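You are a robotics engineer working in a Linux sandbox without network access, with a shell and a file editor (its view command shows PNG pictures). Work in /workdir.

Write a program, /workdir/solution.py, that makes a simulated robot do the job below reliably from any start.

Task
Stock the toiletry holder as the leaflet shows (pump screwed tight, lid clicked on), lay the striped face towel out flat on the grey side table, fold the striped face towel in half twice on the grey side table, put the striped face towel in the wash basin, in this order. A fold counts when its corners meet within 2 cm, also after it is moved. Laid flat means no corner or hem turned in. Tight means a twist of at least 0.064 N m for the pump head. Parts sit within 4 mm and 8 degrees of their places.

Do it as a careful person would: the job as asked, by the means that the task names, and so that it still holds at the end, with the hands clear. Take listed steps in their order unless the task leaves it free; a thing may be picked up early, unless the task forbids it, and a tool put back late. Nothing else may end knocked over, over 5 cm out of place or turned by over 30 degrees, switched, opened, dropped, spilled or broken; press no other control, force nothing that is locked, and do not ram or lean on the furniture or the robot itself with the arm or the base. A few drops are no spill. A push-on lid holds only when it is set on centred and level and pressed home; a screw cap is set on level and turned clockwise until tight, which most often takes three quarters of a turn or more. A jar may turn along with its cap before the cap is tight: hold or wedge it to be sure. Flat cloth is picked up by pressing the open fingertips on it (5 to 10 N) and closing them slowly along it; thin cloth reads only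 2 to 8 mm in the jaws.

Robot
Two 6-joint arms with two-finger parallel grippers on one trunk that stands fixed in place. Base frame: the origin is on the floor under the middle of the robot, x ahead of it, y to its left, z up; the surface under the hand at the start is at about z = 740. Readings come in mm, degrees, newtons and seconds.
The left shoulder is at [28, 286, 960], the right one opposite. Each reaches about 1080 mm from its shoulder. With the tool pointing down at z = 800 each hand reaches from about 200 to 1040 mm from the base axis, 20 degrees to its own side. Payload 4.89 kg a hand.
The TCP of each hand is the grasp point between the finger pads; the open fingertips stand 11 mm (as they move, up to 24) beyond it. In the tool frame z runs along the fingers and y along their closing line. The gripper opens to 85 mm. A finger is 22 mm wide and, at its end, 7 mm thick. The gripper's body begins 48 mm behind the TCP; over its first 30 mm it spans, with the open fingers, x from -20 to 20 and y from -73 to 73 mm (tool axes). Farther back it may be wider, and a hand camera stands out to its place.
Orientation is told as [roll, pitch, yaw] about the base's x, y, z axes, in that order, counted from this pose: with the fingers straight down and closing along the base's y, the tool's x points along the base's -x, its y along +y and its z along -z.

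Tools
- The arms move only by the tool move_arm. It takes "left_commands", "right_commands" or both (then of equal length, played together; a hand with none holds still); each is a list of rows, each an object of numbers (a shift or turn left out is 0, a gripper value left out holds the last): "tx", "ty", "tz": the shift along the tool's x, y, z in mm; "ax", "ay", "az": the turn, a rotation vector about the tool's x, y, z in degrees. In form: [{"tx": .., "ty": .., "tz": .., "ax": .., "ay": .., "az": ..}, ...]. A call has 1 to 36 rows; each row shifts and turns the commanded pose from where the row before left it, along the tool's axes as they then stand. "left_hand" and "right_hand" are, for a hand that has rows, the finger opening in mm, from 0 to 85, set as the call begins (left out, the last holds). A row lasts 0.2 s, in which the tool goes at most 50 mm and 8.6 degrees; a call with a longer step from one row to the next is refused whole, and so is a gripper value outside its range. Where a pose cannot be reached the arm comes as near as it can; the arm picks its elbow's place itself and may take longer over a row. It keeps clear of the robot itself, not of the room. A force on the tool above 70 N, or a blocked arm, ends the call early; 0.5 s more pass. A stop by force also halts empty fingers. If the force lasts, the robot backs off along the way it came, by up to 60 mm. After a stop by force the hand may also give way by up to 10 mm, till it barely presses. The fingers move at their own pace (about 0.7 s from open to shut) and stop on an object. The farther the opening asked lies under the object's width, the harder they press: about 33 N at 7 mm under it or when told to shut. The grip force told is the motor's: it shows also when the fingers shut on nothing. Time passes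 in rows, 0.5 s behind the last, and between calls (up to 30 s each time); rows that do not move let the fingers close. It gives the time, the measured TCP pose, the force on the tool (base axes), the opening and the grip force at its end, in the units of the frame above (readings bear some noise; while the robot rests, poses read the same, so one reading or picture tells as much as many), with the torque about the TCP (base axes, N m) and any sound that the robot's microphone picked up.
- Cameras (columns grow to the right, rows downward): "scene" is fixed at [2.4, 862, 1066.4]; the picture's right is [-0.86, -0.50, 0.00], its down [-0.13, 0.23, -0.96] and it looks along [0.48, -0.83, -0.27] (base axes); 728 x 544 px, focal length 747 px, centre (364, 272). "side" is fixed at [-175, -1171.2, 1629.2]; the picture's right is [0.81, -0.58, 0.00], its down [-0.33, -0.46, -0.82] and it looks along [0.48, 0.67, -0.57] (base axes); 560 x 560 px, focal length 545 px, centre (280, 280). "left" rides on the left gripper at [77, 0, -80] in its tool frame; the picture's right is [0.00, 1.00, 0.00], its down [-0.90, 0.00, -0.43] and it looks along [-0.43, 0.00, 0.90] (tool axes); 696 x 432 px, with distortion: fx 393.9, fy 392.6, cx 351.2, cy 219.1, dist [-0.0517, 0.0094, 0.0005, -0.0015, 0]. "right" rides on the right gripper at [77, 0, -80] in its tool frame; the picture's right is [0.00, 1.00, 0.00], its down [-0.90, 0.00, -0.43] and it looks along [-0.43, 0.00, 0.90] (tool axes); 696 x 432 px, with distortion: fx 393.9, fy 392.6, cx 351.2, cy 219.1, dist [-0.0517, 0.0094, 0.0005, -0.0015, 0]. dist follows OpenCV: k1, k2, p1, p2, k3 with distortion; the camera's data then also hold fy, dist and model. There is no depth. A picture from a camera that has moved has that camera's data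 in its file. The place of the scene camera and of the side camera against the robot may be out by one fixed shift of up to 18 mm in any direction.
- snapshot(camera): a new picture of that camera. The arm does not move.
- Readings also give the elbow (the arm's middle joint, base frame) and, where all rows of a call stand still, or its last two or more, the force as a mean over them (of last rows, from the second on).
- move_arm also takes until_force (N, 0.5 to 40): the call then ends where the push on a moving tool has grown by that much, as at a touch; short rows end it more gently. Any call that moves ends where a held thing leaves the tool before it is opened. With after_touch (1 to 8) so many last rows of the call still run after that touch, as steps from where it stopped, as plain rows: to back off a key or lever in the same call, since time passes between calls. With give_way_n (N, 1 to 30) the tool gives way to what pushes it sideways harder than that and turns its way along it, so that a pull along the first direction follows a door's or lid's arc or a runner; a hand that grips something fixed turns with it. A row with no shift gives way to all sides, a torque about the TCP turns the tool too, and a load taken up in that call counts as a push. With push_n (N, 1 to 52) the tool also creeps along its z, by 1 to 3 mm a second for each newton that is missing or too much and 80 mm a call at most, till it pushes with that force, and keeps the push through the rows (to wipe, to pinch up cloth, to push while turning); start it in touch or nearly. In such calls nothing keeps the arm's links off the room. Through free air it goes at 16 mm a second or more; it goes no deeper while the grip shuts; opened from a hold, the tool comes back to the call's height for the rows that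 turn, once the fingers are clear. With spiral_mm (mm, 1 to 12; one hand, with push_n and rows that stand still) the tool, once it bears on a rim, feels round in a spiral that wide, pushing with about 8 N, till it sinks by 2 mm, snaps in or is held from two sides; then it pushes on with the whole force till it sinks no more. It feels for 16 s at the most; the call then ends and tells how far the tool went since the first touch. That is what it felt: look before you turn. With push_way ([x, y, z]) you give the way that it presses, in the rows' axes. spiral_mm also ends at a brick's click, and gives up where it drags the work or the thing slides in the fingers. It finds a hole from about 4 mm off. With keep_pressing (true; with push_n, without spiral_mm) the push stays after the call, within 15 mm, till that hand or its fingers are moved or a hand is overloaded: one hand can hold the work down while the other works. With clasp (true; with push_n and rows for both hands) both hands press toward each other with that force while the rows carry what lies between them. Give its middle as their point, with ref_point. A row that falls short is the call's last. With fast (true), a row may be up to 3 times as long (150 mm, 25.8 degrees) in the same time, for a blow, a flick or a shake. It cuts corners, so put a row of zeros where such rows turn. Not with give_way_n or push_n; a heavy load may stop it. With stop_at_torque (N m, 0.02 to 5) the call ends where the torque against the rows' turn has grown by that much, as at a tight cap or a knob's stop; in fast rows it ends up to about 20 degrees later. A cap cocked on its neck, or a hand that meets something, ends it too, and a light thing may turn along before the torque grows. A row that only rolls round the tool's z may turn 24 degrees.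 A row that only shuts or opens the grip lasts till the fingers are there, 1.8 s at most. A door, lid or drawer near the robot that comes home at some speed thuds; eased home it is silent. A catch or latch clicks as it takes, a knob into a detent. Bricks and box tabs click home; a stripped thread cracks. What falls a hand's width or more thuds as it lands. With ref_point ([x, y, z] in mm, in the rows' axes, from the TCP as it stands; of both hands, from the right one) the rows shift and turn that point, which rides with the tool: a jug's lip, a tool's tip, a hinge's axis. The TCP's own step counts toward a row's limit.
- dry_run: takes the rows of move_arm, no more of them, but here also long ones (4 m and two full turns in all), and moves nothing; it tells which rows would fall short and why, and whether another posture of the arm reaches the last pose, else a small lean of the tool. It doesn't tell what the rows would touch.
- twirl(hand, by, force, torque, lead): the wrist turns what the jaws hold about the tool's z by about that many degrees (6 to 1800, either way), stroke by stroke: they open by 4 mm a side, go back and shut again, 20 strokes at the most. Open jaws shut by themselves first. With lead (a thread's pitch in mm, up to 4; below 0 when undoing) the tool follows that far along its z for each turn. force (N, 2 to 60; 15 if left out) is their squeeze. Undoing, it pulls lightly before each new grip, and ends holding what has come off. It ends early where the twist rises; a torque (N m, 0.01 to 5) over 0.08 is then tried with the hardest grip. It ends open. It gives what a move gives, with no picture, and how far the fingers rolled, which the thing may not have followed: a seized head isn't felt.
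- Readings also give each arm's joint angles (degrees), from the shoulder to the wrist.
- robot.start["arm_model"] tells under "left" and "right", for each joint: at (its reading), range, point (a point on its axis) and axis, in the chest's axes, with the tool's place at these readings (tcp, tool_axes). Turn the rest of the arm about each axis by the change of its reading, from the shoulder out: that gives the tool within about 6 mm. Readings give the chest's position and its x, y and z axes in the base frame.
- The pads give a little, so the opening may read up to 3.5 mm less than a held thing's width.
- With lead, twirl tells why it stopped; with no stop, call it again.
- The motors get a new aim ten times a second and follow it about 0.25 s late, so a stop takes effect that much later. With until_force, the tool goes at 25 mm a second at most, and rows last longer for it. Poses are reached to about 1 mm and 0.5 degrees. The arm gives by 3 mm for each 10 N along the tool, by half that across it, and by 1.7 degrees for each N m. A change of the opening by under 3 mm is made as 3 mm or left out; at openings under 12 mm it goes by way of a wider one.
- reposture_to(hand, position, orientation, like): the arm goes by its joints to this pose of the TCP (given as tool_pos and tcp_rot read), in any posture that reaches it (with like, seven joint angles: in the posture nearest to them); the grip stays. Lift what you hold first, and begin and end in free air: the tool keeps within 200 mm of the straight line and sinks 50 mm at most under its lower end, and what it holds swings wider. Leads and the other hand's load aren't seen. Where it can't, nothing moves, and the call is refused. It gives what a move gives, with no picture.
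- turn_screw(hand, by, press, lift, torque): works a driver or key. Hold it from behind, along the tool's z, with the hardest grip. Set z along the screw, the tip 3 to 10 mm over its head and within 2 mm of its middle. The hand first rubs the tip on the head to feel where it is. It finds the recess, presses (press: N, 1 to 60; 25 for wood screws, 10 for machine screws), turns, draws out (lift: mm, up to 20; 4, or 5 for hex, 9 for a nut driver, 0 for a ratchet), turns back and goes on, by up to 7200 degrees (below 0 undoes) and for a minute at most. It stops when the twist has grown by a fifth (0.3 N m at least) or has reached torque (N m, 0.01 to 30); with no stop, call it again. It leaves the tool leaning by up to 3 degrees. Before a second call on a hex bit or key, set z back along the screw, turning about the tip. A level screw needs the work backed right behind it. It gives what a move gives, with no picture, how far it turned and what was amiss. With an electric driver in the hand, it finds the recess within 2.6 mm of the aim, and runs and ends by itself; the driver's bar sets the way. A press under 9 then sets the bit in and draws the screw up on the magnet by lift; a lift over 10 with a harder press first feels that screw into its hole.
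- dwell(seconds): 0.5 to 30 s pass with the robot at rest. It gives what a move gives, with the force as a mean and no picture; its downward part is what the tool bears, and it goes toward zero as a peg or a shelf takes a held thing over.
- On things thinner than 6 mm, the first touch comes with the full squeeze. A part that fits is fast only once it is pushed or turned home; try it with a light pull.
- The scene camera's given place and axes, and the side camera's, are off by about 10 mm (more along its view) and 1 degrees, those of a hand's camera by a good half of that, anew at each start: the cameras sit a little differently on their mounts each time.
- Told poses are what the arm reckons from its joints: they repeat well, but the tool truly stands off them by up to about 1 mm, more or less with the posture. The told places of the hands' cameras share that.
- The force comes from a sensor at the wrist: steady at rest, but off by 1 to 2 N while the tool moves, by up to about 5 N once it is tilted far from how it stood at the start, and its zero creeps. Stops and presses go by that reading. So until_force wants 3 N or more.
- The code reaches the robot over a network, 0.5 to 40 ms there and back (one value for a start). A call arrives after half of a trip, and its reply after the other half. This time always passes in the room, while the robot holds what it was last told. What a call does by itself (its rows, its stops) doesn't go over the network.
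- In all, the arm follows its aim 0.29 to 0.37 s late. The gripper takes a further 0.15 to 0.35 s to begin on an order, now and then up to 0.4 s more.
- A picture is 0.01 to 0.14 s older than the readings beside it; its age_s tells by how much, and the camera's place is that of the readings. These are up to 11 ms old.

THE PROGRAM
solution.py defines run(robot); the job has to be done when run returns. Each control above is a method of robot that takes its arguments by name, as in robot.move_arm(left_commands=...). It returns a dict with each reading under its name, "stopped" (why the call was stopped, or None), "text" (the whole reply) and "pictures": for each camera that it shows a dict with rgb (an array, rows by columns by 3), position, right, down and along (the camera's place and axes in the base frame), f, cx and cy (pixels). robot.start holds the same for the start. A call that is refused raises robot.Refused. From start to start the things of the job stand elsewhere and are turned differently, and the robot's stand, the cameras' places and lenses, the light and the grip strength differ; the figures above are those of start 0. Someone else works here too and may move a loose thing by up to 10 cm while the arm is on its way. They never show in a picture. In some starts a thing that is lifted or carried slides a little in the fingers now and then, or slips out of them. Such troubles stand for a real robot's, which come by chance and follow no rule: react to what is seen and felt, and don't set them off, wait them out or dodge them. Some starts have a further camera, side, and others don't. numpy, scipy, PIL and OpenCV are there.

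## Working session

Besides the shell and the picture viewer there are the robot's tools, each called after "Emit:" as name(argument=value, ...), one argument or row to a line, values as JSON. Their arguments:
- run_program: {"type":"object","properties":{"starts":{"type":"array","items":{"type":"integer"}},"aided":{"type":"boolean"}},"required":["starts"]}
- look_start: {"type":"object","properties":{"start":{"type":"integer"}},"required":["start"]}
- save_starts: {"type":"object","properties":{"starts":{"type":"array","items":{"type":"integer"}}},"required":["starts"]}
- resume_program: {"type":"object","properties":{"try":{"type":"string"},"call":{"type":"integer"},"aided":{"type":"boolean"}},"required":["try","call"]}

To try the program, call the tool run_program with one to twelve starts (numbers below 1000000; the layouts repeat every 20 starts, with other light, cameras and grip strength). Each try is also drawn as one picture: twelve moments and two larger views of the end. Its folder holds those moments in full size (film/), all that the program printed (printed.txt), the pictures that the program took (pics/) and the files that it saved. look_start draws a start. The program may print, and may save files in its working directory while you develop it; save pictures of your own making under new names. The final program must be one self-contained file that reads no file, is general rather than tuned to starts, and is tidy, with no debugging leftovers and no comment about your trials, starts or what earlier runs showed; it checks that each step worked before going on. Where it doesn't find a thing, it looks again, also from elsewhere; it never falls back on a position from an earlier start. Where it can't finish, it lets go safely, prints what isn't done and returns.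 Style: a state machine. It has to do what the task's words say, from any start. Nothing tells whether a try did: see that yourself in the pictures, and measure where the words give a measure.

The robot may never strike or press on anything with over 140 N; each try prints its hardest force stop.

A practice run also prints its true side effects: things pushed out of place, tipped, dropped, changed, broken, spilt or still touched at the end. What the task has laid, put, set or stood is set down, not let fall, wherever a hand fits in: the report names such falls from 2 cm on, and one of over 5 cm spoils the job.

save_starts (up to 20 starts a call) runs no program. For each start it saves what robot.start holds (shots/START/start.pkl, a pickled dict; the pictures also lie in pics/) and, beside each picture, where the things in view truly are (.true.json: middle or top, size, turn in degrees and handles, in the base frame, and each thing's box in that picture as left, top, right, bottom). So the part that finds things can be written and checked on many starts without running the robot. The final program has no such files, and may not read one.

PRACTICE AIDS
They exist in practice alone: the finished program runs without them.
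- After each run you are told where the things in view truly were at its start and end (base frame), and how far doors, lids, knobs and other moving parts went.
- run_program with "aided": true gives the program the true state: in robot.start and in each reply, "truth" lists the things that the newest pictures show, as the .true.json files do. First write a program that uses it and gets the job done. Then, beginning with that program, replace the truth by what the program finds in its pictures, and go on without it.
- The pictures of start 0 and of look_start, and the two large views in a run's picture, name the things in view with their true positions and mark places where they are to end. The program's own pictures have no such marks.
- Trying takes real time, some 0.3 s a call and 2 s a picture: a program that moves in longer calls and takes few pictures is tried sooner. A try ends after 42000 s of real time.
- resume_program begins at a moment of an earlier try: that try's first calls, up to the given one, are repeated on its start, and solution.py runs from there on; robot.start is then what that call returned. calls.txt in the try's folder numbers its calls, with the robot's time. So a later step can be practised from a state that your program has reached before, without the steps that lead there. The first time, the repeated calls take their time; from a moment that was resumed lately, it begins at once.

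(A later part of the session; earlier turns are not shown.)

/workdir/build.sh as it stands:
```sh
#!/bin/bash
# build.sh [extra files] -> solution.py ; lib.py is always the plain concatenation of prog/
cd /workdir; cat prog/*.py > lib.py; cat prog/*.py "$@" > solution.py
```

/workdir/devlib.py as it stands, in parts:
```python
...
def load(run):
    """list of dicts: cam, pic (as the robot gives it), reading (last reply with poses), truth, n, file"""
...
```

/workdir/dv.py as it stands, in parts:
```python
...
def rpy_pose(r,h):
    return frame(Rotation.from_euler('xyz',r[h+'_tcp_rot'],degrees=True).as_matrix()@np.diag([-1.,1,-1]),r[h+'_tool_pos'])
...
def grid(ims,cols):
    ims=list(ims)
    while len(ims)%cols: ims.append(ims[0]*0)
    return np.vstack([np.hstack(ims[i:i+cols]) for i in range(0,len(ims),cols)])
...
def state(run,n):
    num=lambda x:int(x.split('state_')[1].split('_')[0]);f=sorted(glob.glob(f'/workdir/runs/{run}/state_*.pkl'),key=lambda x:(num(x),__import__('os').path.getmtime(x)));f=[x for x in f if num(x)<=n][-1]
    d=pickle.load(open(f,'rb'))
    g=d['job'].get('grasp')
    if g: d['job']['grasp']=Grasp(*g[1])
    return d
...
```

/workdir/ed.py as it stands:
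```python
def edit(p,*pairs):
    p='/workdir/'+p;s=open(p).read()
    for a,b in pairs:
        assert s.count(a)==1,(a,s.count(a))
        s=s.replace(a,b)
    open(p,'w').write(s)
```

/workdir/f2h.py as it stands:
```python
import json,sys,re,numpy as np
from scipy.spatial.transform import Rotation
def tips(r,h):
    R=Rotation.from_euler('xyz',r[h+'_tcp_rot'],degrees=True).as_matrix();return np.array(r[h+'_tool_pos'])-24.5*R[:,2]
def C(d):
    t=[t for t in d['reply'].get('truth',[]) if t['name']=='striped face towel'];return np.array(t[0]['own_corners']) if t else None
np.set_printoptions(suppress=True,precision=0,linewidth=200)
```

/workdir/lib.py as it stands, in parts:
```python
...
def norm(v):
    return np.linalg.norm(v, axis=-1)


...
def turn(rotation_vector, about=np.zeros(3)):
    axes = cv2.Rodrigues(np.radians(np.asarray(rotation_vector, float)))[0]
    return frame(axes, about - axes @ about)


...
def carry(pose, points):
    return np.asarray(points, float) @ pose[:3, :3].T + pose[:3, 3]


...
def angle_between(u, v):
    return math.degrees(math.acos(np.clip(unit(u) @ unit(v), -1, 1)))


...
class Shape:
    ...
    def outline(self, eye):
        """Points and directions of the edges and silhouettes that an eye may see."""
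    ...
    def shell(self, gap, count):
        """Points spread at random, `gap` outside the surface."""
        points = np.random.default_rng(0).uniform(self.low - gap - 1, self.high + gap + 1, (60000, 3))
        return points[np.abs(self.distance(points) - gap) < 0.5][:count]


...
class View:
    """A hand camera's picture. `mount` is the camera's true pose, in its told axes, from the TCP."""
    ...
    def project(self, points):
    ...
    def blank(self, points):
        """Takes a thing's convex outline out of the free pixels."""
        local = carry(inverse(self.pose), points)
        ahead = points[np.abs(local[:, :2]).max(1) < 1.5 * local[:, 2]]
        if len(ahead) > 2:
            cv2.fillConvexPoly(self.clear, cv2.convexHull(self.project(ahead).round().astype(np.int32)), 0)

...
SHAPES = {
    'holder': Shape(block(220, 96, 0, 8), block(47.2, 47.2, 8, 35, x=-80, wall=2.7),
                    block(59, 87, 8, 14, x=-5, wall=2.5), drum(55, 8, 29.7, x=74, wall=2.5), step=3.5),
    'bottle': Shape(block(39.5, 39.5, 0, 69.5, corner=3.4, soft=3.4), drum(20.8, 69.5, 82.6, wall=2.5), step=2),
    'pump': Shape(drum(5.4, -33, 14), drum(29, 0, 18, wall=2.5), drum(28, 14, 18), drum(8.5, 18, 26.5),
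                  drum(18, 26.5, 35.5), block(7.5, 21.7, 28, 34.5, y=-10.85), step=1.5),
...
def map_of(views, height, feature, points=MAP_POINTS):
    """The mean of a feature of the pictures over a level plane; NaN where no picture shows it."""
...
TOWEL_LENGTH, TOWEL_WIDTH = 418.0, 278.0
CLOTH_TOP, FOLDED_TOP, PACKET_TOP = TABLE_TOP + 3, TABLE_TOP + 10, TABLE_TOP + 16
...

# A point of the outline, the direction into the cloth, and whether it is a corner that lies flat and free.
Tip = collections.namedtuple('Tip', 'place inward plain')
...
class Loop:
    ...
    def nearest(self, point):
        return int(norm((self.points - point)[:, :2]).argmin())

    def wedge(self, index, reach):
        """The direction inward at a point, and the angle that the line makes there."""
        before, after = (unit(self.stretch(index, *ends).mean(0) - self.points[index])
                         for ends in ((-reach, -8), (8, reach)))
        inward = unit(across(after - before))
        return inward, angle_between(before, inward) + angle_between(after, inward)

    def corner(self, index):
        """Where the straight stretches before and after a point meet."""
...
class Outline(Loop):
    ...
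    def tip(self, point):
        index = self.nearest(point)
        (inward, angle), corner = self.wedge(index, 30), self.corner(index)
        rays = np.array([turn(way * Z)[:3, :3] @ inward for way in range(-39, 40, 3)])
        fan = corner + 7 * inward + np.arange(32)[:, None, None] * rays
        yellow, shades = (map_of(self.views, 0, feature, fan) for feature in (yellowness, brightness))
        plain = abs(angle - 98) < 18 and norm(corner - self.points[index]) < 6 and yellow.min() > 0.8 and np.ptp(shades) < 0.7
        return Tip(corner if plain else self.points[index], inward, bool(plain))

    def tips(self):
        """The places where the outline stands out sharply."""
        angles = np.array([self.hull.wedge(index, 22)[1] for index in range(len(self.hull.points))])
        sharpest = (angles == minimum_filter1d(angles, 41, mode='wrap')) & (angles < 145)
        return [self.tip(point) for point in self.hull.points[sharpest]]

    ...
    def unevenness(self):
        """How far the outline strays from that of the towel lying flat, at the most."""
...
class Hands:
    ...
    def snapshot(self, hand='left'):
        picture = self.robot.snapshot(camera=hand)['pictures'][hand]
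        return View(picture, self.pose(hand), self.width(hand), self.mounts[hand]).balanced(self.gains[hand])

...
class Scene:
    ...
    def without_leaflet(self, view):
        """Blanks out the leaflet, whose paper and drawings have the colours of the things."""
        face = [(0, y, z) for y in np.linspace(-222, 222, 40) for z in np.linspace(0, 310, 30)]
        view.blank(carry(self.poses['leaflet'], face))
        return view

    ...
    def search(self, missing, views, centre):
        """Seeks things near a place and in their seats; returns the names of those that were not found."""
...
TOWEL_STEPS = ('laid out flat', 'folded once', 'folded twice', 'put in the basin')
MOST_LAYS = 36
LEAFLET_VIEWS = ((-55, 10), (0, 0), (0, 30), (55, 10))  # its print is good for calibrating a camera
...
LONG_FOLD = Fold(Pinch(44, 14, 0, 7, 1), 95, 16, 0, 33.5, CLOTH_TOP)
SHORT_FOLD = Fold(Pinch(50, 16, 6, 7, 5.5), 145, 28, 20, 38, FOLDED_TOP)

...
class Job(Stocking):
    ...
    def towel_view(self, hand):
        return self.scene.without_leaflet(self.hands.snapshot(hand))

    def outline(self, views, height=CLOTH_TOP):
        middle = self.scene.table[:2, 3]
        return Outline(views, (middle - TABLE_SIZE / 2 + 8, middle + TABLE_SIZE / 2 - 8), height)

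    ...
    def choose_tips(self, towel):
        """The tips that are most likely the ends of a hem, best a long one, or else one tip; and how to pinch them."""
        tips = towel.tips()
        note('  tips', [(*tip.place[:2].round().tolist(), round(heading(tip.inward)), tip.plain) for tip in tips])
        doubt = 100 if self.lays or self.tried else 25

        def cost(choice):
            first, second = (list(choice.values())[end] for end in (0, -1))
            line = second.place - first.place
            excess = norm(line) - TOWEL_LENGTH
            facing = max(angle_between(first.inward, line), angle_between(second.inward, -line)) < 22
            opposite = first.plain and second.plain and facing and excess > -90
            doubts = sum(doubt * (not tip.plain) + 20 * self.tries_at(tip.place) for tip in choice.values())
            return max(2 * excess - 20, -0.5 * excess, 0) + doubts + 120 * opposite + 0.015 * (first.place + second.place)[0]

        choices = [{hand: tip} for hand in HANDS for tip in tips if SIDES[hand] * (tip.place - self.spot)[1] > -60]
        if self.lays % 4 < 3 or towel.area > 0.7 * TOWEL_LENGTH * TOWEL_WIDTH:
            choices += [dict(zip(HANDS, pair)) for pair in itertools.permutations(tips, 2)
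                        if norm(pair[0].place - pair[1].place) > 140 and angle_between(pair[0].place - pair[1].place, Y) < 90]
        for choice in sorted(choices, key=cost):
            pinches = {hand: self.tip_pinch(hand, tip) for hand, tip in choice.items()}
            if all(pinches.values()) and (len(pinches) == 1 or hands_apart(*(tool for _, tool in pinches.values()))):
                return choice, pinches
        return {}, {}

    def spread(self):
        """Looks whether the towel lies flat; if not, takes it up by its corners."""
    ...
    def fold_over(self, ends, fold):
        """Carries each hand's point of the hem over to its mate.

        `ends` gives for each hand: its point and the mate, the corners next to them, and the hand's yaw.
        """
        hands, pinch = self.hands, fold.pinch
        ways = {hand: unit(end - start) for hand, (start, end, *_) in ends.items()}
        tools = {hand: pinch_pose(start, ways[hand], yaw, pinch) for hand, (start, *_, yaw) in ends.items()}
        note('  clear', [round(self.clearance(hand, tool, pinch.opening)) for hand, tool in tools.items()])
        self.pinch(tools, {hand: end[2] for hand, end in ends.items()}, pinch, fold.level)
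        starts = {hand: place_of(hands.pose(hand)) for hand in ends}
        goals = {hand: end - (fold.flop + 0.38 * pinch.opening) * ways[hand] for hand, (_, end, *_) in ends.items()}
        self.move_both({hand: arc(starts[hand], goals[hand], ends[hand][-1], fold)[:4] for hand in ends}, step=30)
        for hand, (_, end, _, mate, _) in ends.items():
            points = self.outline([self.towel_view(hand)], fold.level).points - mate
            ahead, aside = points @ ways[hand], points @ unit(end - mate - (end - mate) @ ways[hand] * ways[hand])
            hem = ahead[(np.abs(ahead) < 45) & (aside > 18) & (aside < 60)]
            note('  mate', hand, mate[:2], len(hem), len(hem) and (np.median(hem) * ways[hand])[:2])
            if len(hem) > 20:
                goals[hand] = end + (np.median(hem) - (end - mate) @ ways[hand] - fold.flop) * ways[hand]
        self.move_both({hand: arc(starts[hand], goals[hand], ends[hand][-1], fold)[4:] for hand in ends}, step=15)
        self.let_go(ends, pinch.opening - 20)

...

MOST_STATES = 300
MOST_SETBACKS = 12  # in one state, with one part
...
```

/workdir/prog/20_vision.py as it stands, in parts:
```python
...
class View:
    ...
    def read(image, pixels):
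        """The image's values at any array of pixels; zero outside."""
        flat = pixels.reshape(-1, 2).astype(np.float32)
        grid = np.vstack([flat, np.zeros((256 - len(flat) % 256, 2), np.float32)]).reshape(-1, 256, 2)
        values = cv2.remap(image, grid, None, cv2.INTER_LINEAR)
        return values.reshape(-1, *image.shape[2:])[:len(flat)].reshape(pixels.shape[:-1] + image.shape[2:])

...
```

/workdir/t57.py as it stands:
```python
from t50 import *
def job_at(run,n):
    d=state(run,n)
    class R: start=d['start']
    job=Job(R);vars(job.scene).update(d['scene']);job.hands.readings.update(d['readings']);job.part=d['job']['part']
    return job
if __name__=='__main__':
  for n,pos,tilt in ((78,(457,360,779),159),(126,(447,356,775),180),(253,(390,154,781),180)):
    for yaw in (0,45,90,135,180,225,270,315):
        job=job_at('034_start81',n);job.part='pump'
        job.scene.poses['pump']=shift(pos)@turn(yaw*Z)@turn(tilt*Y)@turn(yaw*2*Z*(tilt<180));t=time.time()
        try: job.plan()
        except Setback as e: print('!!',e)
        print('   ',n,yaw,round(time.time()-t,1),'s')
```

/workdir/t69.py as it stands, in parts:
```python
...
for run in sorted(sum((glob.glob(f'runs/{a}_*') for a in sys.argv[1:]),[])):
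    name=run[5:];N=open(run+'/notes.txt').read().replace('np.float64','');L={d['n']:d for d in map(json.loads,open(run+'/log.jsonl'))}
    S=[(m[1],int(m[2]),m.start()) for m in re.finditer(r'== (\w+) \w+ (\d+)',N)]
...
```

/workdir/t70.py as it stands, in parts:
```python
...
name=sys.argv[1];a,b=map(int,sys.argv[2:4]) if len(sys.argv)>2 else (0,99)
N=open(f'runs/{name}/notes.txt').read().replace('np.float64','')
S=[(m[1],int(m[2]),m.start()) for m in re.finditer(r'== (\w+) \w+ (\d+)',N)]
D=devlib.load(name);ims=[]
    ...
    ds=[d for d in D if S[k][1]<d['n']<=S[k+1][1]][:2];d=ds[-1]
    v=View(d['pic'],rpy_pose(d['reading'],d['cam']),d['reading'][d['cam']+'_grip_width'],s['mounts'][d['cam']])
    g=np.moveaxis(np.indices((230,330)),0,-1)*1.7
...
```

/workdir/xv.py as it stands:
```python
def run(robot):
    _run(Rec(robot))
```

View /workdir/v/m.png

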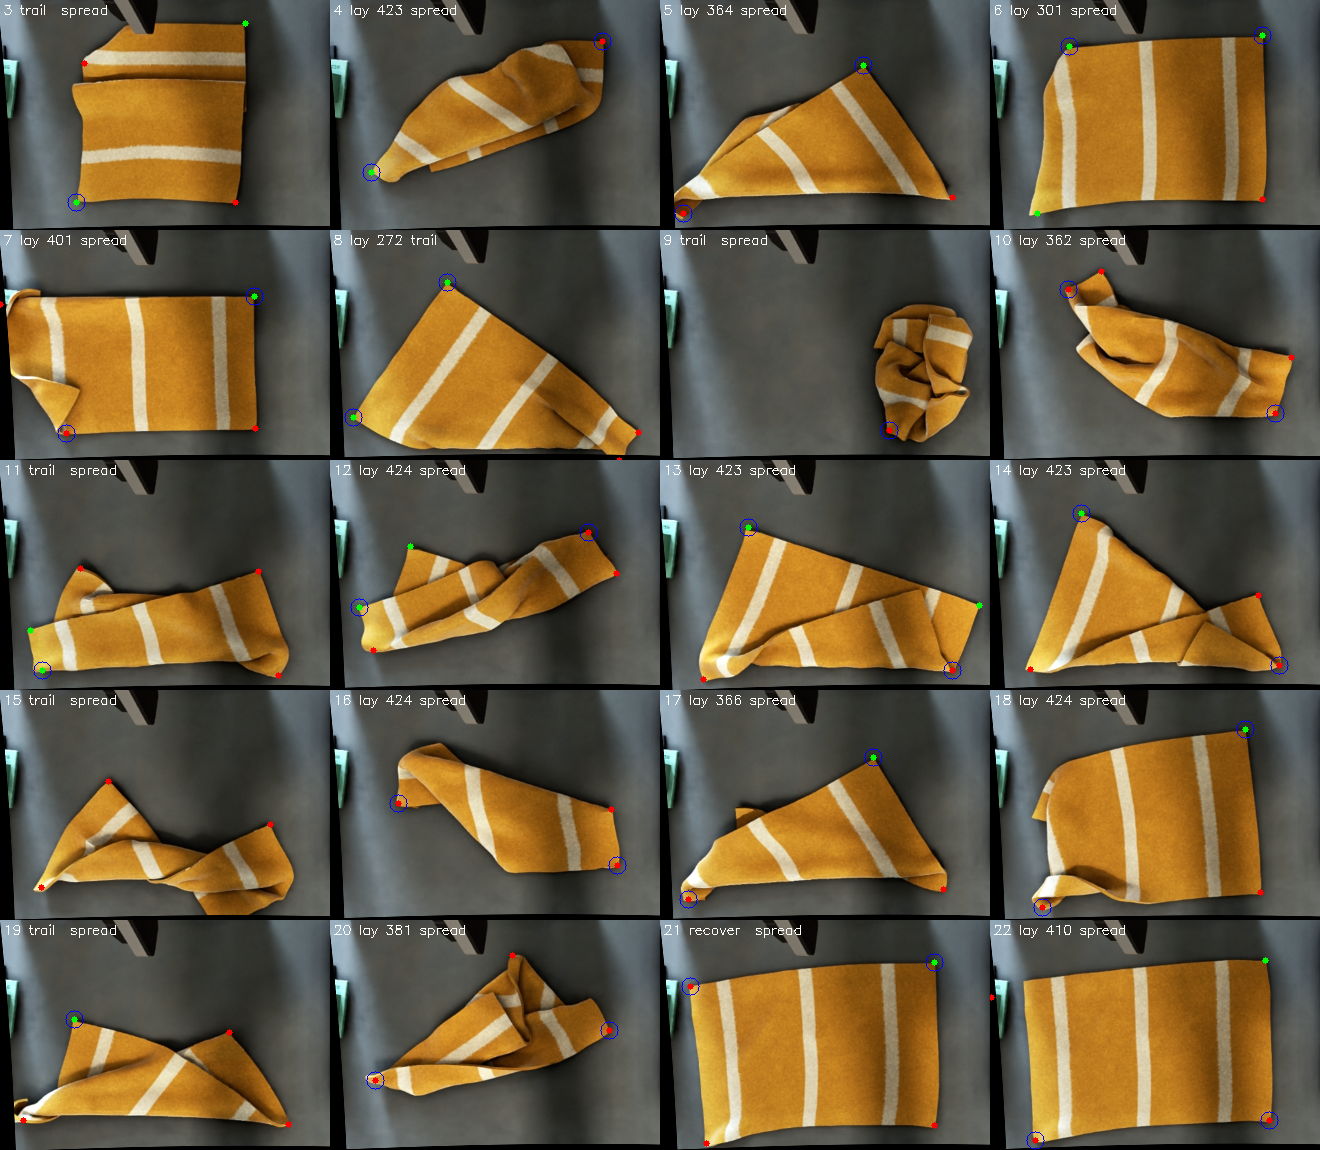

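```bash
cd /workdir && export OMP_NUM_THREADS=1 OPENBLAS_NUM_THREADS=1; sed -n '/^class View/,/^def fit/p' prog/20_vision.py | head -90; grep -n -A16 '^def map_of' prog/*.py | cut -d- -f3- ; grep -n -A4 '^def brightness' prog/*.py| cut -d- -f3-; cat > t71.py <<'E'
import re,glob,numpy as np
rows=[]
for f in sorted(glob.glob('runs/0[23]*/notes.txt')):
    N=open(f).read().replace('np.float64','').replace('np.True_','True').replace('np.False_','False')
    for m in re.finditer(r'  tips (\[.*\])\n  chosen (\{.*\}).*\n(?:(?!== spread).*\n)*?  taut (\d+).*\n(?:(?!== spread|== trail).*\n)*?== spread.*\n  towel True \S+ \[\[.*\]\] (\S+)',N):
        T=eval(m[1]);c=list(eval(m[2]).values())
        if len(c)<2: continue
        a,b=[min(T,key=lambda t:abs(t[0]-p[0])+abs(t[1]-p[1])) for p in c]
        d=np.hypot(a[0]-b[0],a[1]-b[1]);h=np.degrees(np.arctan2(b[1]-a[1],b[0]-a[0]))
        w=lambda x:abs((x+180)%360-180)
        rows.append((d,w(a[2]-h),a[3],w(b[2]-h-180),b[3],int(m[3]),float(m[4])))
print(len(rows))
import collections
G=collections.defaultdict(list)
for d,fa,pa,fb,pb,taut,u in rows:
    n=int(pa and fa<22)+int(pb and fb<22)
    G[('<330' if d<330 else '<378' if d<378 else '<430' if d<430 else '>430'),int(pa)+int(pb),n].append(u)
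for k in sorted(G): print(k,len(G[k]),'flat',sum(u<20 for u in G[k]),'near',sum(20<=u<60 for u in G[k]))
E
python t71.py
```

```text
class View:
    """A hand camera's picture. `mount` is the camera's true pose, in its told axes, from the TCP."""

    def __init__(self, picture, tool, opening, mount=None):
        self.rgb = np.ascontiguousarray(picture['rgb'], np.uint8)
        self.focal = vec(picture['f'], picture.get('fy', picture['f']))
        self.centre = vec(picture['cx'], picture['cy'])
        self.lens = np.array(picture.get('dist', np.zeros(5)), float)
        self.told = frame(np.transpose([picture[k] for k in ('right', 'down', 'along')]), place_of(tool))
        self.told_place = carry(inverse(self.told), picture['position'])
        self.mount = shift(self.told_place) if mount is None else mount
        self.tool, self.opening = tool, opening
        self.size = vec(*self.rgb.shape[1::-1])

    def balanced(self, gains):
        self.rgb = np.clip(self.rgb * gains, 0, 255).round().astype(np.uint8)
        return self

    @property
    def pose(self):
        return self.told @ self.mount

    @property
    def eye(self):
        return place_of(self.pose)

    def project(self, points):
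        local = carry(inverse(self.pose), points)
        x, y = (np.clip(local[..., k] / np.maximum(local[..., 2], 1), -1.5, 1.5) for k in (0, 1))
        k1, k2, p1, p2, k3 = self.lens
        r2 = x * x + y * y
        gain = 1 + r2 * (k1 + r2 * (k2 + r2 * k3))
        return self.centre + self.focal * np.stack([x * gain + 2 * p1 * x * y + p2 * (r2 + 2 * x * x),
                                                    y * gain + 2 * p2 * x * y + p1 * (r2 + 2 * y * y)], -1)

    def rays(self, pixels):
        """Directions of sight in the camera's axes."""
        matrix = np.array([[self.focal[0], 0, self.centre[0]], [0, self.focal[1], self.centre[1]], Z])
        flat = cv2.undistortPoints(np.asarray(pixels, float).reshape(-1, 1, 2), matrix, self.lens)[:, 0]
        return np.column_stack([flat, np.ones(len(flat))])

    def on_level(self, pixels, height):
        rays = self.rays(pixels) @ self.pose[:3, :3].T
        return self.eye + rays * (height - self.eye[2]) / np.minimum(rays[:, 2:], -1e-3)

    def clear(self):
        """The pixels that the camera's own fingers and the picture's border leave free."""
        mask = np.zeros(self.rgb.shape[:2], np.uint8)
        mask[3:-3, 3:-3] = 1
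        signs = np.array(list(itertools.product((-1, 1), repeat=3)))
        for prism in hand_shape(self.opening, camera=False).prisms[2:]:
            corners = self.project(carry(self.tool, prism[:3] + signs * (prism[3:6] + 1.0)))
            cv2.fillConvexPoly(mask, cv2.convexHull(corners.round().astype(np.int32)), 0)
        return mask

    def blank(self, points):
        """Takes a thing's convex outline out of the free pixels."""
        local = carry(inverse(self.pose), points)
        ahead = points[np.abs(local[:, :2]).max(1) < 1.5 * local[:, 2]]
        if len(ahead) > 2:
            cv2.fillConvexPoly(self.clear, cv2.convexHull(self.project(ahead).round().astype(np.int32)), 0)

    def features(self):
        """The rays to the picture's distinct spots, and the marks by which they are known again."""
        grey, free = cv2.cvtColor(self.rgb, cv2.COLOR_RGB2GRAY), cv2.erode(self.clear, np.ones((15, 15)))
        spots, marks = cv2.SIFT_create(1500, contrastThreshold=0.02).detectAndCompute(grey, free)
        return self.rays(np.array([spot.pt for spot in spots]) - 0.25), marks

    def slopes(self):
        image = cv2.GaussianBlur(self.rgb.astype(np.float32), (0, 0), 0.6)
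        return [cv2.Scharr(image, cv2.CV_32F, *order, scale=1 / 32) for order in ((1, 0), (0, 1))]

    @staticmethod
    def read(image, pixels):
        """The image's values at any array of pixels; zero outside."""
        flat = pixels.reshape(-1, 2).astype(np.float32)
        grid = np.vstack([flat, np.zeros((256 - len(flat) % 256, 2), np.float32)]).reshape(-1, 256, 2)
        values = cv2.remap(image, grid, None, cv2.INTER_LINEAR)
        return values.reshape(-1, *image.shape[2:])[:len(flat)].reshape(pixels.shape[:-1] + image.shape[2:])

    def edges_near(self, pixels, normals, span):
        """Offsets and strengths (0 to 1) of the edges that cross each pixel's normal."""
        offsets = np.arange(-span - 1, span + 1.5)
        line = pixels[:, None] + offsets[:, None] * normals[:, None]
        gx, gy = (self.read(slope, line) for slope in self.slopes)
        nx, ny = normals[:, 0, None, None], normals[:, 1, None, None]
        across, along = norm(gx * nx + gy * ny), norm(gy * nx - gx * ny)
prog/30_table.py:20:def map_of(views, height, feature, points=MAP_POINTS):
    """The mean of a feature of the pictures over a level plane; NaN where no picture shows it."""
    total, count = 0.0, 0.0
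    for view in views:
        pixels = view.project(points + height * Z).astype(np.float32)
        seen = cv2.remap(view.clear, pixels, None, cv2.INTER_NEAREST)
        total += seen * cv2.remap(feature(view).astype(np.float32), pixels, None, cv2.INTER_LINEAR)
        count += seen
    return np.where(count > 0, total / np.maximum(count, 1), np.nan).astype(np.float32)


def brightness(view):
    return 4 * np.log(view.rgb.max(2) + 10.0)


def coolness(view):
    red, _, blue = np.moveaxis(view.rgb + 10.0, 2, 0)
prog/30_table.py:31:def brightness(view):
    return 4 * np.log(view.rgb.max(2) + 10.0)


def coolness(view):
239
('<330', 0, 0) 4 flat 0 near 0
('<330', 1, 0) 6 flat 0 near 0
('<330', 1, 1) 74 flat 58 near 8
('<330', 2, 0) 24 flat 5 near 1
('<330', 2, 1) 1 flat 0 near 0
('<330', 2, 2) 3 flat 1 near 0
('<378', 0, 0) 5 flat 0 near 2
('<378', 1, 0) 3 flat 2 near 0
('<378', 1, 1) 5 flat 2 near 0
('<378', 2, 0) 3 flat 2 near 1
('<378', 2, 1) 1 flat 0 near 0
('<430', 0, 0) 19 flat 3 near 2
('<430', 1, 0) 34 flat 6 near 8
('<430', 1, 1) 11 flat 1 near 1
('<430', 2, 0) 31 flat 26 near 4
('<430', 2, 1) 6 flat 2 near 0
('<430', 2, 2) 3 flat 0 near 0
('>430', 0, 0) 4 flat 0 near 0
('>430', 1, 1) 2 flat 0 near 0
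```

```bash
cd /workdir && export OMP_NUM_THREADS=1 OPENBLAS_NUM_THREADS=1; cat > t72.py <<'E'
from t57 import *
import re,sys
name=sys.argv[1]
N=open(f'runs/{name}/notes.txt').read().replace('np.float64','')
S=[(m[1],int(m[2]),m.start()) for m in re.finditer(r'== (\w+) \w+ (\d+)',N)]
D=devlib.load(name);ims=[]
K=[i for i,s in enumerate(S) if s[0]=='spread']
for j in map(int,sys.argv[2:]):
    k=K[j];s=state(name,S[k][1]);job=job_at(name,S[k][1])
    ds=[d for d in D if S[k][1]<d['n']<=S[k+1][1]][:2]
    V=[job.scene.without_leaflet(View(d['pic'],rpy_pose(d['reading'],d['cam']),d['reading'][d['cam']+'_grip_width'],s['mounts'][d['cam']])) for d in ds]
    o=job.outline(V);print(j,round(o.unevenness(),1),o.area)
    for t in o.tips():
        index=o.nearest(t.place);(inward, angle), corner = o.wedge(index, 30), o.corner(index)
        rays = np.array([turn(way * Z)[:3, :3] @ inward for way in range(-39, 40, 3)])
        fan = corner + 7 * inward + np.arange(32)[:, None, None] * rays
        yellow, shades = (map_of(V, 0, feature, fan) for feature in (yellowness, brightness))
        print('  ',t.place[:2].round(),t.plain,round(angle),norm(corner-o.points[index]).round(1),yellow.min().round(2),np.ptp(shades).round(2),np.abs(np.diff(shades,axis=0)).max().round(2))
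for v in V:
    im=np.ascontiguousarray(v.rgb[:,:,::-1]);cv2.polylines(im,[v.project(o.points).astype(np.int32)],True,(255,0,0));ims.append(im)
cv2.imwrite('v/m.png',grid(ims,2))
E
python t72.py 037_start104 2 3 6 7 18 21 22
```

```text
2 11.6 113601.5
   [ 441. -316.] False 122 3.8 0.92 1.51 0.31
   [ 706. -337.] False 108 2.6 1.0 1.73 0.21
   [738.  79.] True 99 2.7 1.0 0.36 0.12
   [455.  80.] True 107 3.3 1.0 0.37 0.09
3 85.8 78872.0
   [ 452. -237.] False 102 1.0 1.0 0.96 0.19
   [ 756. -254.] True 104 3.1 1.0 0.53 0.13
   [689.  19.] False 99 7.2 0.22 5.5 1.83
   [453.  32.] True 102 4.8 1.0 0.53 0.1
6 53.3 99951.5
   [ 457. -300.] False 105 1.7 1.0 1.26 0.16
   [ 736. -301.] True 104 3.3 1.0 0.67 0.18
   [717.  27.] True 95 2.4 1.0 0.44 0.08
   [433.  82.] True 80 0.8 1.0 0.56 0.08
7 83.6 89747.0
   [ 459. -272.] False 104 2.9 1.0 0.95 0.19
   [ 684. -270.] True 109 3.7 1.0 0.58 0.13
   [670. 163.] False 88 7.1 0.0 6.26 2.66
   [451.  49.] False 138 2.7 1.0 1.65 0.41
18 86.2 89417.0
   [ 452. -297.] False 104 2.7 1.0 1.37 0.24
   [ 730. -272.] True 108 3.6 1.0 0.68 0.15
   [426.  74.] False 66 117.9 0.0 3.7 0.53
21 35.4 112438.5
   [ 446. -303.] False 104 2.8 1.0 1.14 0.14
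   [ 724. -304.] True 104 2.5 1.0 0.46 0.16
   [668. 164.] False 78 3.0 0.0 6.58 1.4
   [416.  85.] False 95 2.9 0.0 0.58 0.22
22 34.5 113826.0
   [ 456. -313.] False 105 3.4 1.0 1.01 0.13
   [ 728. -306.] True 110 2.0 1.0 0.46 0.15
   [664. 160.] False 78 4.2 0.0 7.88 1.45
   [421.  85.] False 107 6.3 1.0 0.59 0.19
```

View /workdir/v/m.png

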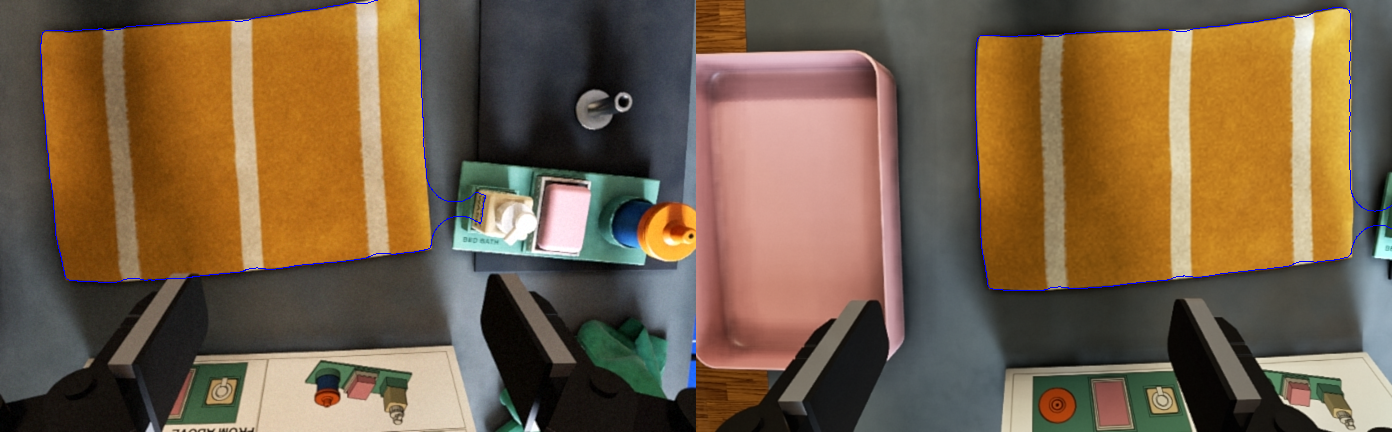

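```bash
cd /workdir && export OMP_NUM_THREADS=1 OPENBLAS_NUM_THREADS=1; cat > t73.py <<'E'
from t57 import *
from f2h import C
import re,sys,glob,pickle
R=[]
for run in sorted(glob.glob('runs/02[3-9]_*')+glob.glob('runs/03[0-3]_*')):
  name=run[5:]
  try:
    N=open(f'runs/{name}/notes.txt').read().replace('np.float64','');L={d['n']:d for d in map(json.loads,open(run+'/log.jsonl'))}
    S=[(m[1],int(m[2]),m.start()) for m in re.finditer(r'== (\w+) \w+ (\d+)',N)]
    K=[i for i,s in enumerate(S[:-1]) if s[0]=='spread']
    if not K: continue
    D=devlib.load(name)
    for k in K[:12]:
        s=state(name,S[k][1]);job=job_at(name,S[k][1])
        ds=[d for d in D if S[k][1]<d['n']<=S[k+1][1]][:2]
        c=C(L[ds[-1]['n']])
        if c is None: continue
        V=[job.scene.without_leaflet(View(d['pic'],rpy_pose(d['reading'],d['cam']),d['reading'][d['cam']+'_grip_width'],s['mounts'][d['cam']])) for d in ds]
        o=job.outline(V)
        for t in o.tips():
            index=o.nearest(t.place);(inward, angle), corner = o.wedge(index, 30), o.corner(index)
            rays = np.array([turn(way * Z)[:3, :3] @ inward for way in range(-39, 40, 3)])
            fan = corner + 7 * inward + np.arange(32)[:, None, None] * rays
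            yellow, shades = (map_of(V, 0, feature, fan) for feature in (yellowness, brightness))
            if abs(angle - 98) < 18 and norm(corner - o.points[index]) < 6 and yellow.min() > 0.8:
                dd=norm((c-corner)[:,:2]);R.append((name,k,dd.min(),c[dd.argmin(),2],np.sort(dd)[1],shades,fan))
  except Exception as e: print(name,repr(e)[:80])
pickle.dump(R,open('plain.pkl','wb'));print(len(R))
E
timeout 560 python t73.py; cat > t74.py <<'E'
import pickle,numpy as np
R=pickle.load(open('plain.pkl','rb'))
good=np.array([r[2]<10 and r[3]<747 for r in R]);real=np.array([r[2]<12 for r in R]);print(good.sum(),real.sum(),len(R))
def detr(s,f,deg):
    p=(f-f[0,0]).reshape(-1,3)[:,:2]/30;A=np.c_[np.ones(len(p)),p]
    if deg>1: A=np.c_[A,p**2,p[:,0]*p[:,1]]
    return np.ptp(s.ravel()-A@np.linalg.lstsq(A,s.ravel(),rcond=None)[0])
F={'ptp':[np.ptp(r[5]) for r in R],'lin':[detr(r[5],r[6],1) for r in R],'quad':[detr(r[5],r[6],2) for r in R],
'd3':[max(np.abs(r[5][3:]-r[5][:-3]).max(),np.abs(r[5][:,3:]-r[5][:,:-3]).max()) for r in R]}
for k,v in F.items():
    v=np.array(v);print(k,[(t,int((v[good]<t).sum()),int((v[real&~good]<t).sum()),int((v[~real]<t).sum())) for t in (.3,.4,.5,.6,.7,.9,1.2,1.5,9)])
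E
python t74.py
```

```text
492
285 432 492
ptp [(0.3, 103, 61, 27), (0.4, 146, 81, 28), (0.5, 183, 100, 32), (0.6, 209, 109, 38), (0.7, 223, 118, 40), (0.9, 243, 131, 54), (1.2, 260, 139, 55), (1.5, 266, 145, 57), (9, 285, 147, 60)]
lin [(0.3, 146, 91, 28), (0.4, 196, 116, 39), (0.5, 228, 129, 46), (0.6, 241, 134, 49), (0.7, 249, 138, 52), (0.9, 255, 141, 55), (1.2, 265, 143, 58), (1.5, 272, 146, 58), (9, 285, 147, 60)]
quad [(0.3, 170, 111, 37), (0.4, 220, 132, 46), (0.5, 238, 135, 52), (0.6, 250, 138, 57), (0.7, 254, 141, 57), (0.9, 264, 143, 57), (1.2, 271, 145, 58), (1.5, 281, 146, 58), (9, 285, 147, 60)]
d3 [(0.3, 219, 123, 44), (0.4, 242, 135, 50), (0.5, 250, 139, 56), (0.6, 258, 143, 57), (0.7, 259, 144, 57), (0.9, 264, 144, 58), (1.2, 270, 145, 58), (1.5, 276, 146, 58), (9, 285, 147, 60)]
```

```bash
cd /workdir && export OMP_NUM_THREADS=1 OPENBLAS_NUM_THREADS=1; python - <<'E'
from ed import edit
edit('prog/35_cloth.py',
("""        yellow, shades = (map_of(self.views, 0, feature, fan) for feature in (yellowness, brightness))
        plain = abs(angle - 98) < 18 and norm(corner - self.points[index]) < 6 and yellow.min() > 0.8 and np.ptp(shades) < 0.7
""","""        filled = map_of(self.views, 0, yellowness, fan).min() > 0.8
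        plain = filled and abs(angle - 98) < 18 and norm(corner - self.points[index]) < 6
"""),
("whether it is a corner that lies flat and free.","whether it looks like a corner that lies flat."))
edit('prog/70_towel.py',
("MOST_LAYS = 36","MOST_LAYS = 60"),
("""        return self.scene.without_leaflet(self.hands.snapshot(hand))
""","""        \"\"\"A picture in which the other yellowish things are blanked out.\"\"\"
        view = self.scene.without_leaflet(self.hands.snapshot(hand))
        for name in ('bottle', 'lid'):
            view.blank(carry(self.scene.poses[name], SHAPES[name].shell(3, 200)))
        return view
"""),
("""        doubt = 100 if self.lays or self.tried else 25
""","""        openness = towel.area / (TOWEL_LENGTH * TOWEL_WIDTH)
        doubt = 100 if (self.lays or self.tried) and openness < 0.9 else 25
"""),
("""            facing = max(angle_between(first.inward, line), angle_between(second.inward, -line)) < 22
            opposite = first.plain and second.plain and facing and excess > -90
""","""            facing = sum(tip.plain and angle_between(tip.inward, way) < 22 for tip, way in ((first, line), (second, -line)))
            opposite = facing > 0 and excess > 10 - 50 * facing
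"""),
("towel.area > 0.7 * TOWEL_LENGTH * TOWEL_WIDTH:","openness > 0.7:"),
("""            hem = ahead[(np.abs(ahead) < 45) & (aside > 18) & (aside < 60)]
""","""            hem = ahead[(np.abs(ahead) < 45) & (np.abs(aside - max(norm(end - mate), 39)) < 21)]
"""),
("145, 28, 20, 38, FOLDED_TOP","145, 28, 20, 41.5, FOLDED_TOP"))
edit('prog/80_run.py',("MOST_STATES = 300","MOST_STATES = 400"))
E
./build.sh dev_tail.py x.py xv.py; grep -n -B1 -A12 'def shell' prog/10_shapes.py; cat > t75.py <<'E'
from t57 import *
import lib,re,sys,glob
lib.note=lambda *a:0
for run in sorted(glob.glob('runs/03[0457]_*')):
    name=run[5:]
    N=open(f'runs/{name}/notes.txt').read().replace('np.float64','')
    S=[(m[1],int(m[2]),m.start()) for m in re.finditer(r'== (\w+) \w+ (\d+)',N)]
    K=[i for i,s in enumerate(S[:-1]) if s[0]=='spread']
    if not K: continue
    D=devlib.load(name);out=[]
    for j,k in enumerate(K[:3]):
        s=state(name,S[k][1]);job=job_at(name,S[k][1])
        for a in('spot','lays','tried'): setattr(job,a,s['job'][a])
        ds=[d for d in D if S[k][1]<d['n']<=S[k+1][1]][:2]
        V=[View(d['pic'],rpy_pose(d['reading'],d['cam']),d['reading'][d['cam']+'_grip_width'],s['mounts'][d['cam']]) for d in ds]
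        W=[]
        for v in V:
            job.hands.snapshot=lambda hand:v;W.append(job.towel_view('left'))
        o=job.outline(W);T=N[S[k][2]:S[k+1][2]];m=re.search(r'chosen (\{.*\})',T)
        if not m: out.append(f'flat {o.whole} {o.unevenness():.0f}');continue
        old={h:np.array(t[:2]) for h,t in eval(m[1]).items()};new={h:t.place[:2].round() for h,t in job.choose_tips(o)[0].items()}
        same=old.keys()==new.keys() and all(norm(old[h]-new[h])<12 for h in old)
        out.append(('same' if same else f'DIFF {list(old.values())} {list(new.values())}'.replace('array',''))+('' if o.whole else ' notwhole'))
    print(name[4:],'; '.join(out))
E
timeout 570 python t75.py
```

```text
86-    @functools.lru_cache(maxsize=None)
87:    def shell(self, gap, count):
88-        """Points spread at random, `gap` outside the surface."""
89-        points = np.random.default_rng(0).uniform(self.low - gap - 1, self.high + gap + 1, (60000, 3))
90-        return points[np.abs(self.distance(points) - gap) < 0.5][:count]
91-
92-
93-class Bodies:
94-    """Shapes at their poses, for tests of sight and of clearance."""
95-
96-    def __init__(self, placed):
97-        self.prisms = np.vstack([shape.prisms for shape, _ in placed])
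98-        self.axes = np.array([pose[:3, :3] for shape, pose in placed for _ in shape.prisms])
99-        self.middles = np.vstack([carry(pose, shape.prisms[:, :3]) for shape, pose in placed])
start61 same; same; same notwhole
start62 same; flat True 9
start63 same; flat True 9
start65 same; flat True 8
start67 same; DIFF [([452., 118.]), ([ 579., -205.])] [([452., 118.]), ([ 469., -198.])]; same notwhole
start68 same; flat True 8
start69 same; flat True 7
start72 same; flat True 10
start73 same; same; same
start74 same; DIFF [([764., 199.]), ([ 798., -186.])] [([764., 199.]), ([490., 155.])]; same
start76 same; flat True 8
start77 same; flat True 10
start82 same; flat True 9
start83 same; same; same
start84 same; DIFF [([497.,  84.]), ([ 775., -192.])] [([497.,  84.]), ([ 635., -208.])]; flat True 9
start85 same; same; flat True 8
start86 same; flat True 8
start87 same; DIFF [([688., 124.]), ([ 682., -286.])] [([413., 118.]), ([ 405., -291.])]; flat True 9
start88 same; DIFF [([451., 119.]), ([ 586., -198.])] [([451., 119.]), ([614.,  40.])]; flat True 8
start89 same; flat True 7
start90 same; flat True 9
start91 same; same; flat True 7
start100 same; same; same notwhole
start101 same; same notwhole; same notwhole
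start102 same; flat True 9
start103 same; DIFF [([504.,  85.]), ([ 615., -179.])] [([504.,  84.]), ([642.,  40.])]; flat True 7
start92 same; flat True 6
start93 same; flat True 7
start94 same; flat True 8
start95 same; flat True 8
start96 same; flat True 8
start97 same; flat True 8
start98 same; same notwhole; flat True 7
start99 same; flat True 7
start104 same; DIFF [([502.,  95.]), ([ 657., -213.])] [([502.,  95.]), ([ 545., -201.])]; DIFF [([455.,  80.]), ([738.,  79.])] [([738.,  79.]), ([ 707., -339.])]
start105 same; DIFF [([446., 205.]), ([579., -93.])] [([446., 205.]), ([623., 136.])]; same
start106 same; flat True 9
start107 same; flat True 9
start108 same; DIFF [([449.,  65.]), ([ 584., -195.])] [([449.,  65.]), ([611.,  37.])]; flat True 6
start109 same; flat False 16
start110 same; same; flat True 6
start111 same; flat True 9
start112 same; DIFF [([383., 151.])] [([655., 227.]), ([377., 152.])] notwhole; DIFF [([386., 177.]), ([ 586., -147.])] [([562., 141.]), ([ 586., -147.])]
start113 same; flat True 8
start118 same; flat True 9
start121 same; flat True 7
```

```bash
cd /workdir && export OMP_NUM_THREADS=1 OPENBLAS_NUM_THREADS=1; python - <<'E'
from ed import edit
edit('prog/35_cloth.py',
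("""        filled = map_of(self.views, 0, yellowness, fan).min() > 0.8
        plain = filled and abs(angle - 98) < 18 and norm(corner - self.points[index]) < 6
""","""        yellow, shades = (map_of(self.views, 0, feature, fan) for feature in (yellowness, brightness))
        plain = abs(angle - 98) < 18 and norm(corner - self.points[index]) < 6 and yellow.min() > 0.8 and np.ptp(shades) < 0.7
"""),
("whether it looks like a corner that lies flat.","whether it is a corner that lies flat and free."))
edit('prog/70_towel.py',
("""            facing = sum(tip.plain and angle_between(tip.inward, way) < 22 for tip, way in ((first, line), (second, -line)))
            opposite = facing > 0 and excess > 10 - 50 * facing
""","""            facing = max(angle_between(first.inward, line), angle_between(second.inward, -line)) < 22
            opposite = first.plain and second.plain and facing and excess > -90
"""))
s=open('t75.py').read()
s=s.replace("<=S[k+1][1]][:2]","<=S[k+1][1]]\n        T=N[S[k][2]:S[k+1][2]];ds=ds[:len(ds)-T.count('  hover')]")
open('t75.py','w').write(s)
E
./build.sh dev_tail.py x.py xv.py; timeout 570 python t75.py | grep -E 'DIFF|notwhole|False'
```

```text
start101 same; same notwhole; same
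start98 same; same notwhole; flat True 7
start104 same; same; DIFF [([455.,  80.]), ([738.,  79.])] [([738.,  79.]), ([ 706., -337.])]
start112 same; same notwhole; same
```

```bash
cd /workdir
echo "SKIP=True" > xv.py; ./build.sh dev_tail.py x.py xv.py
```

```text
(no output)
```

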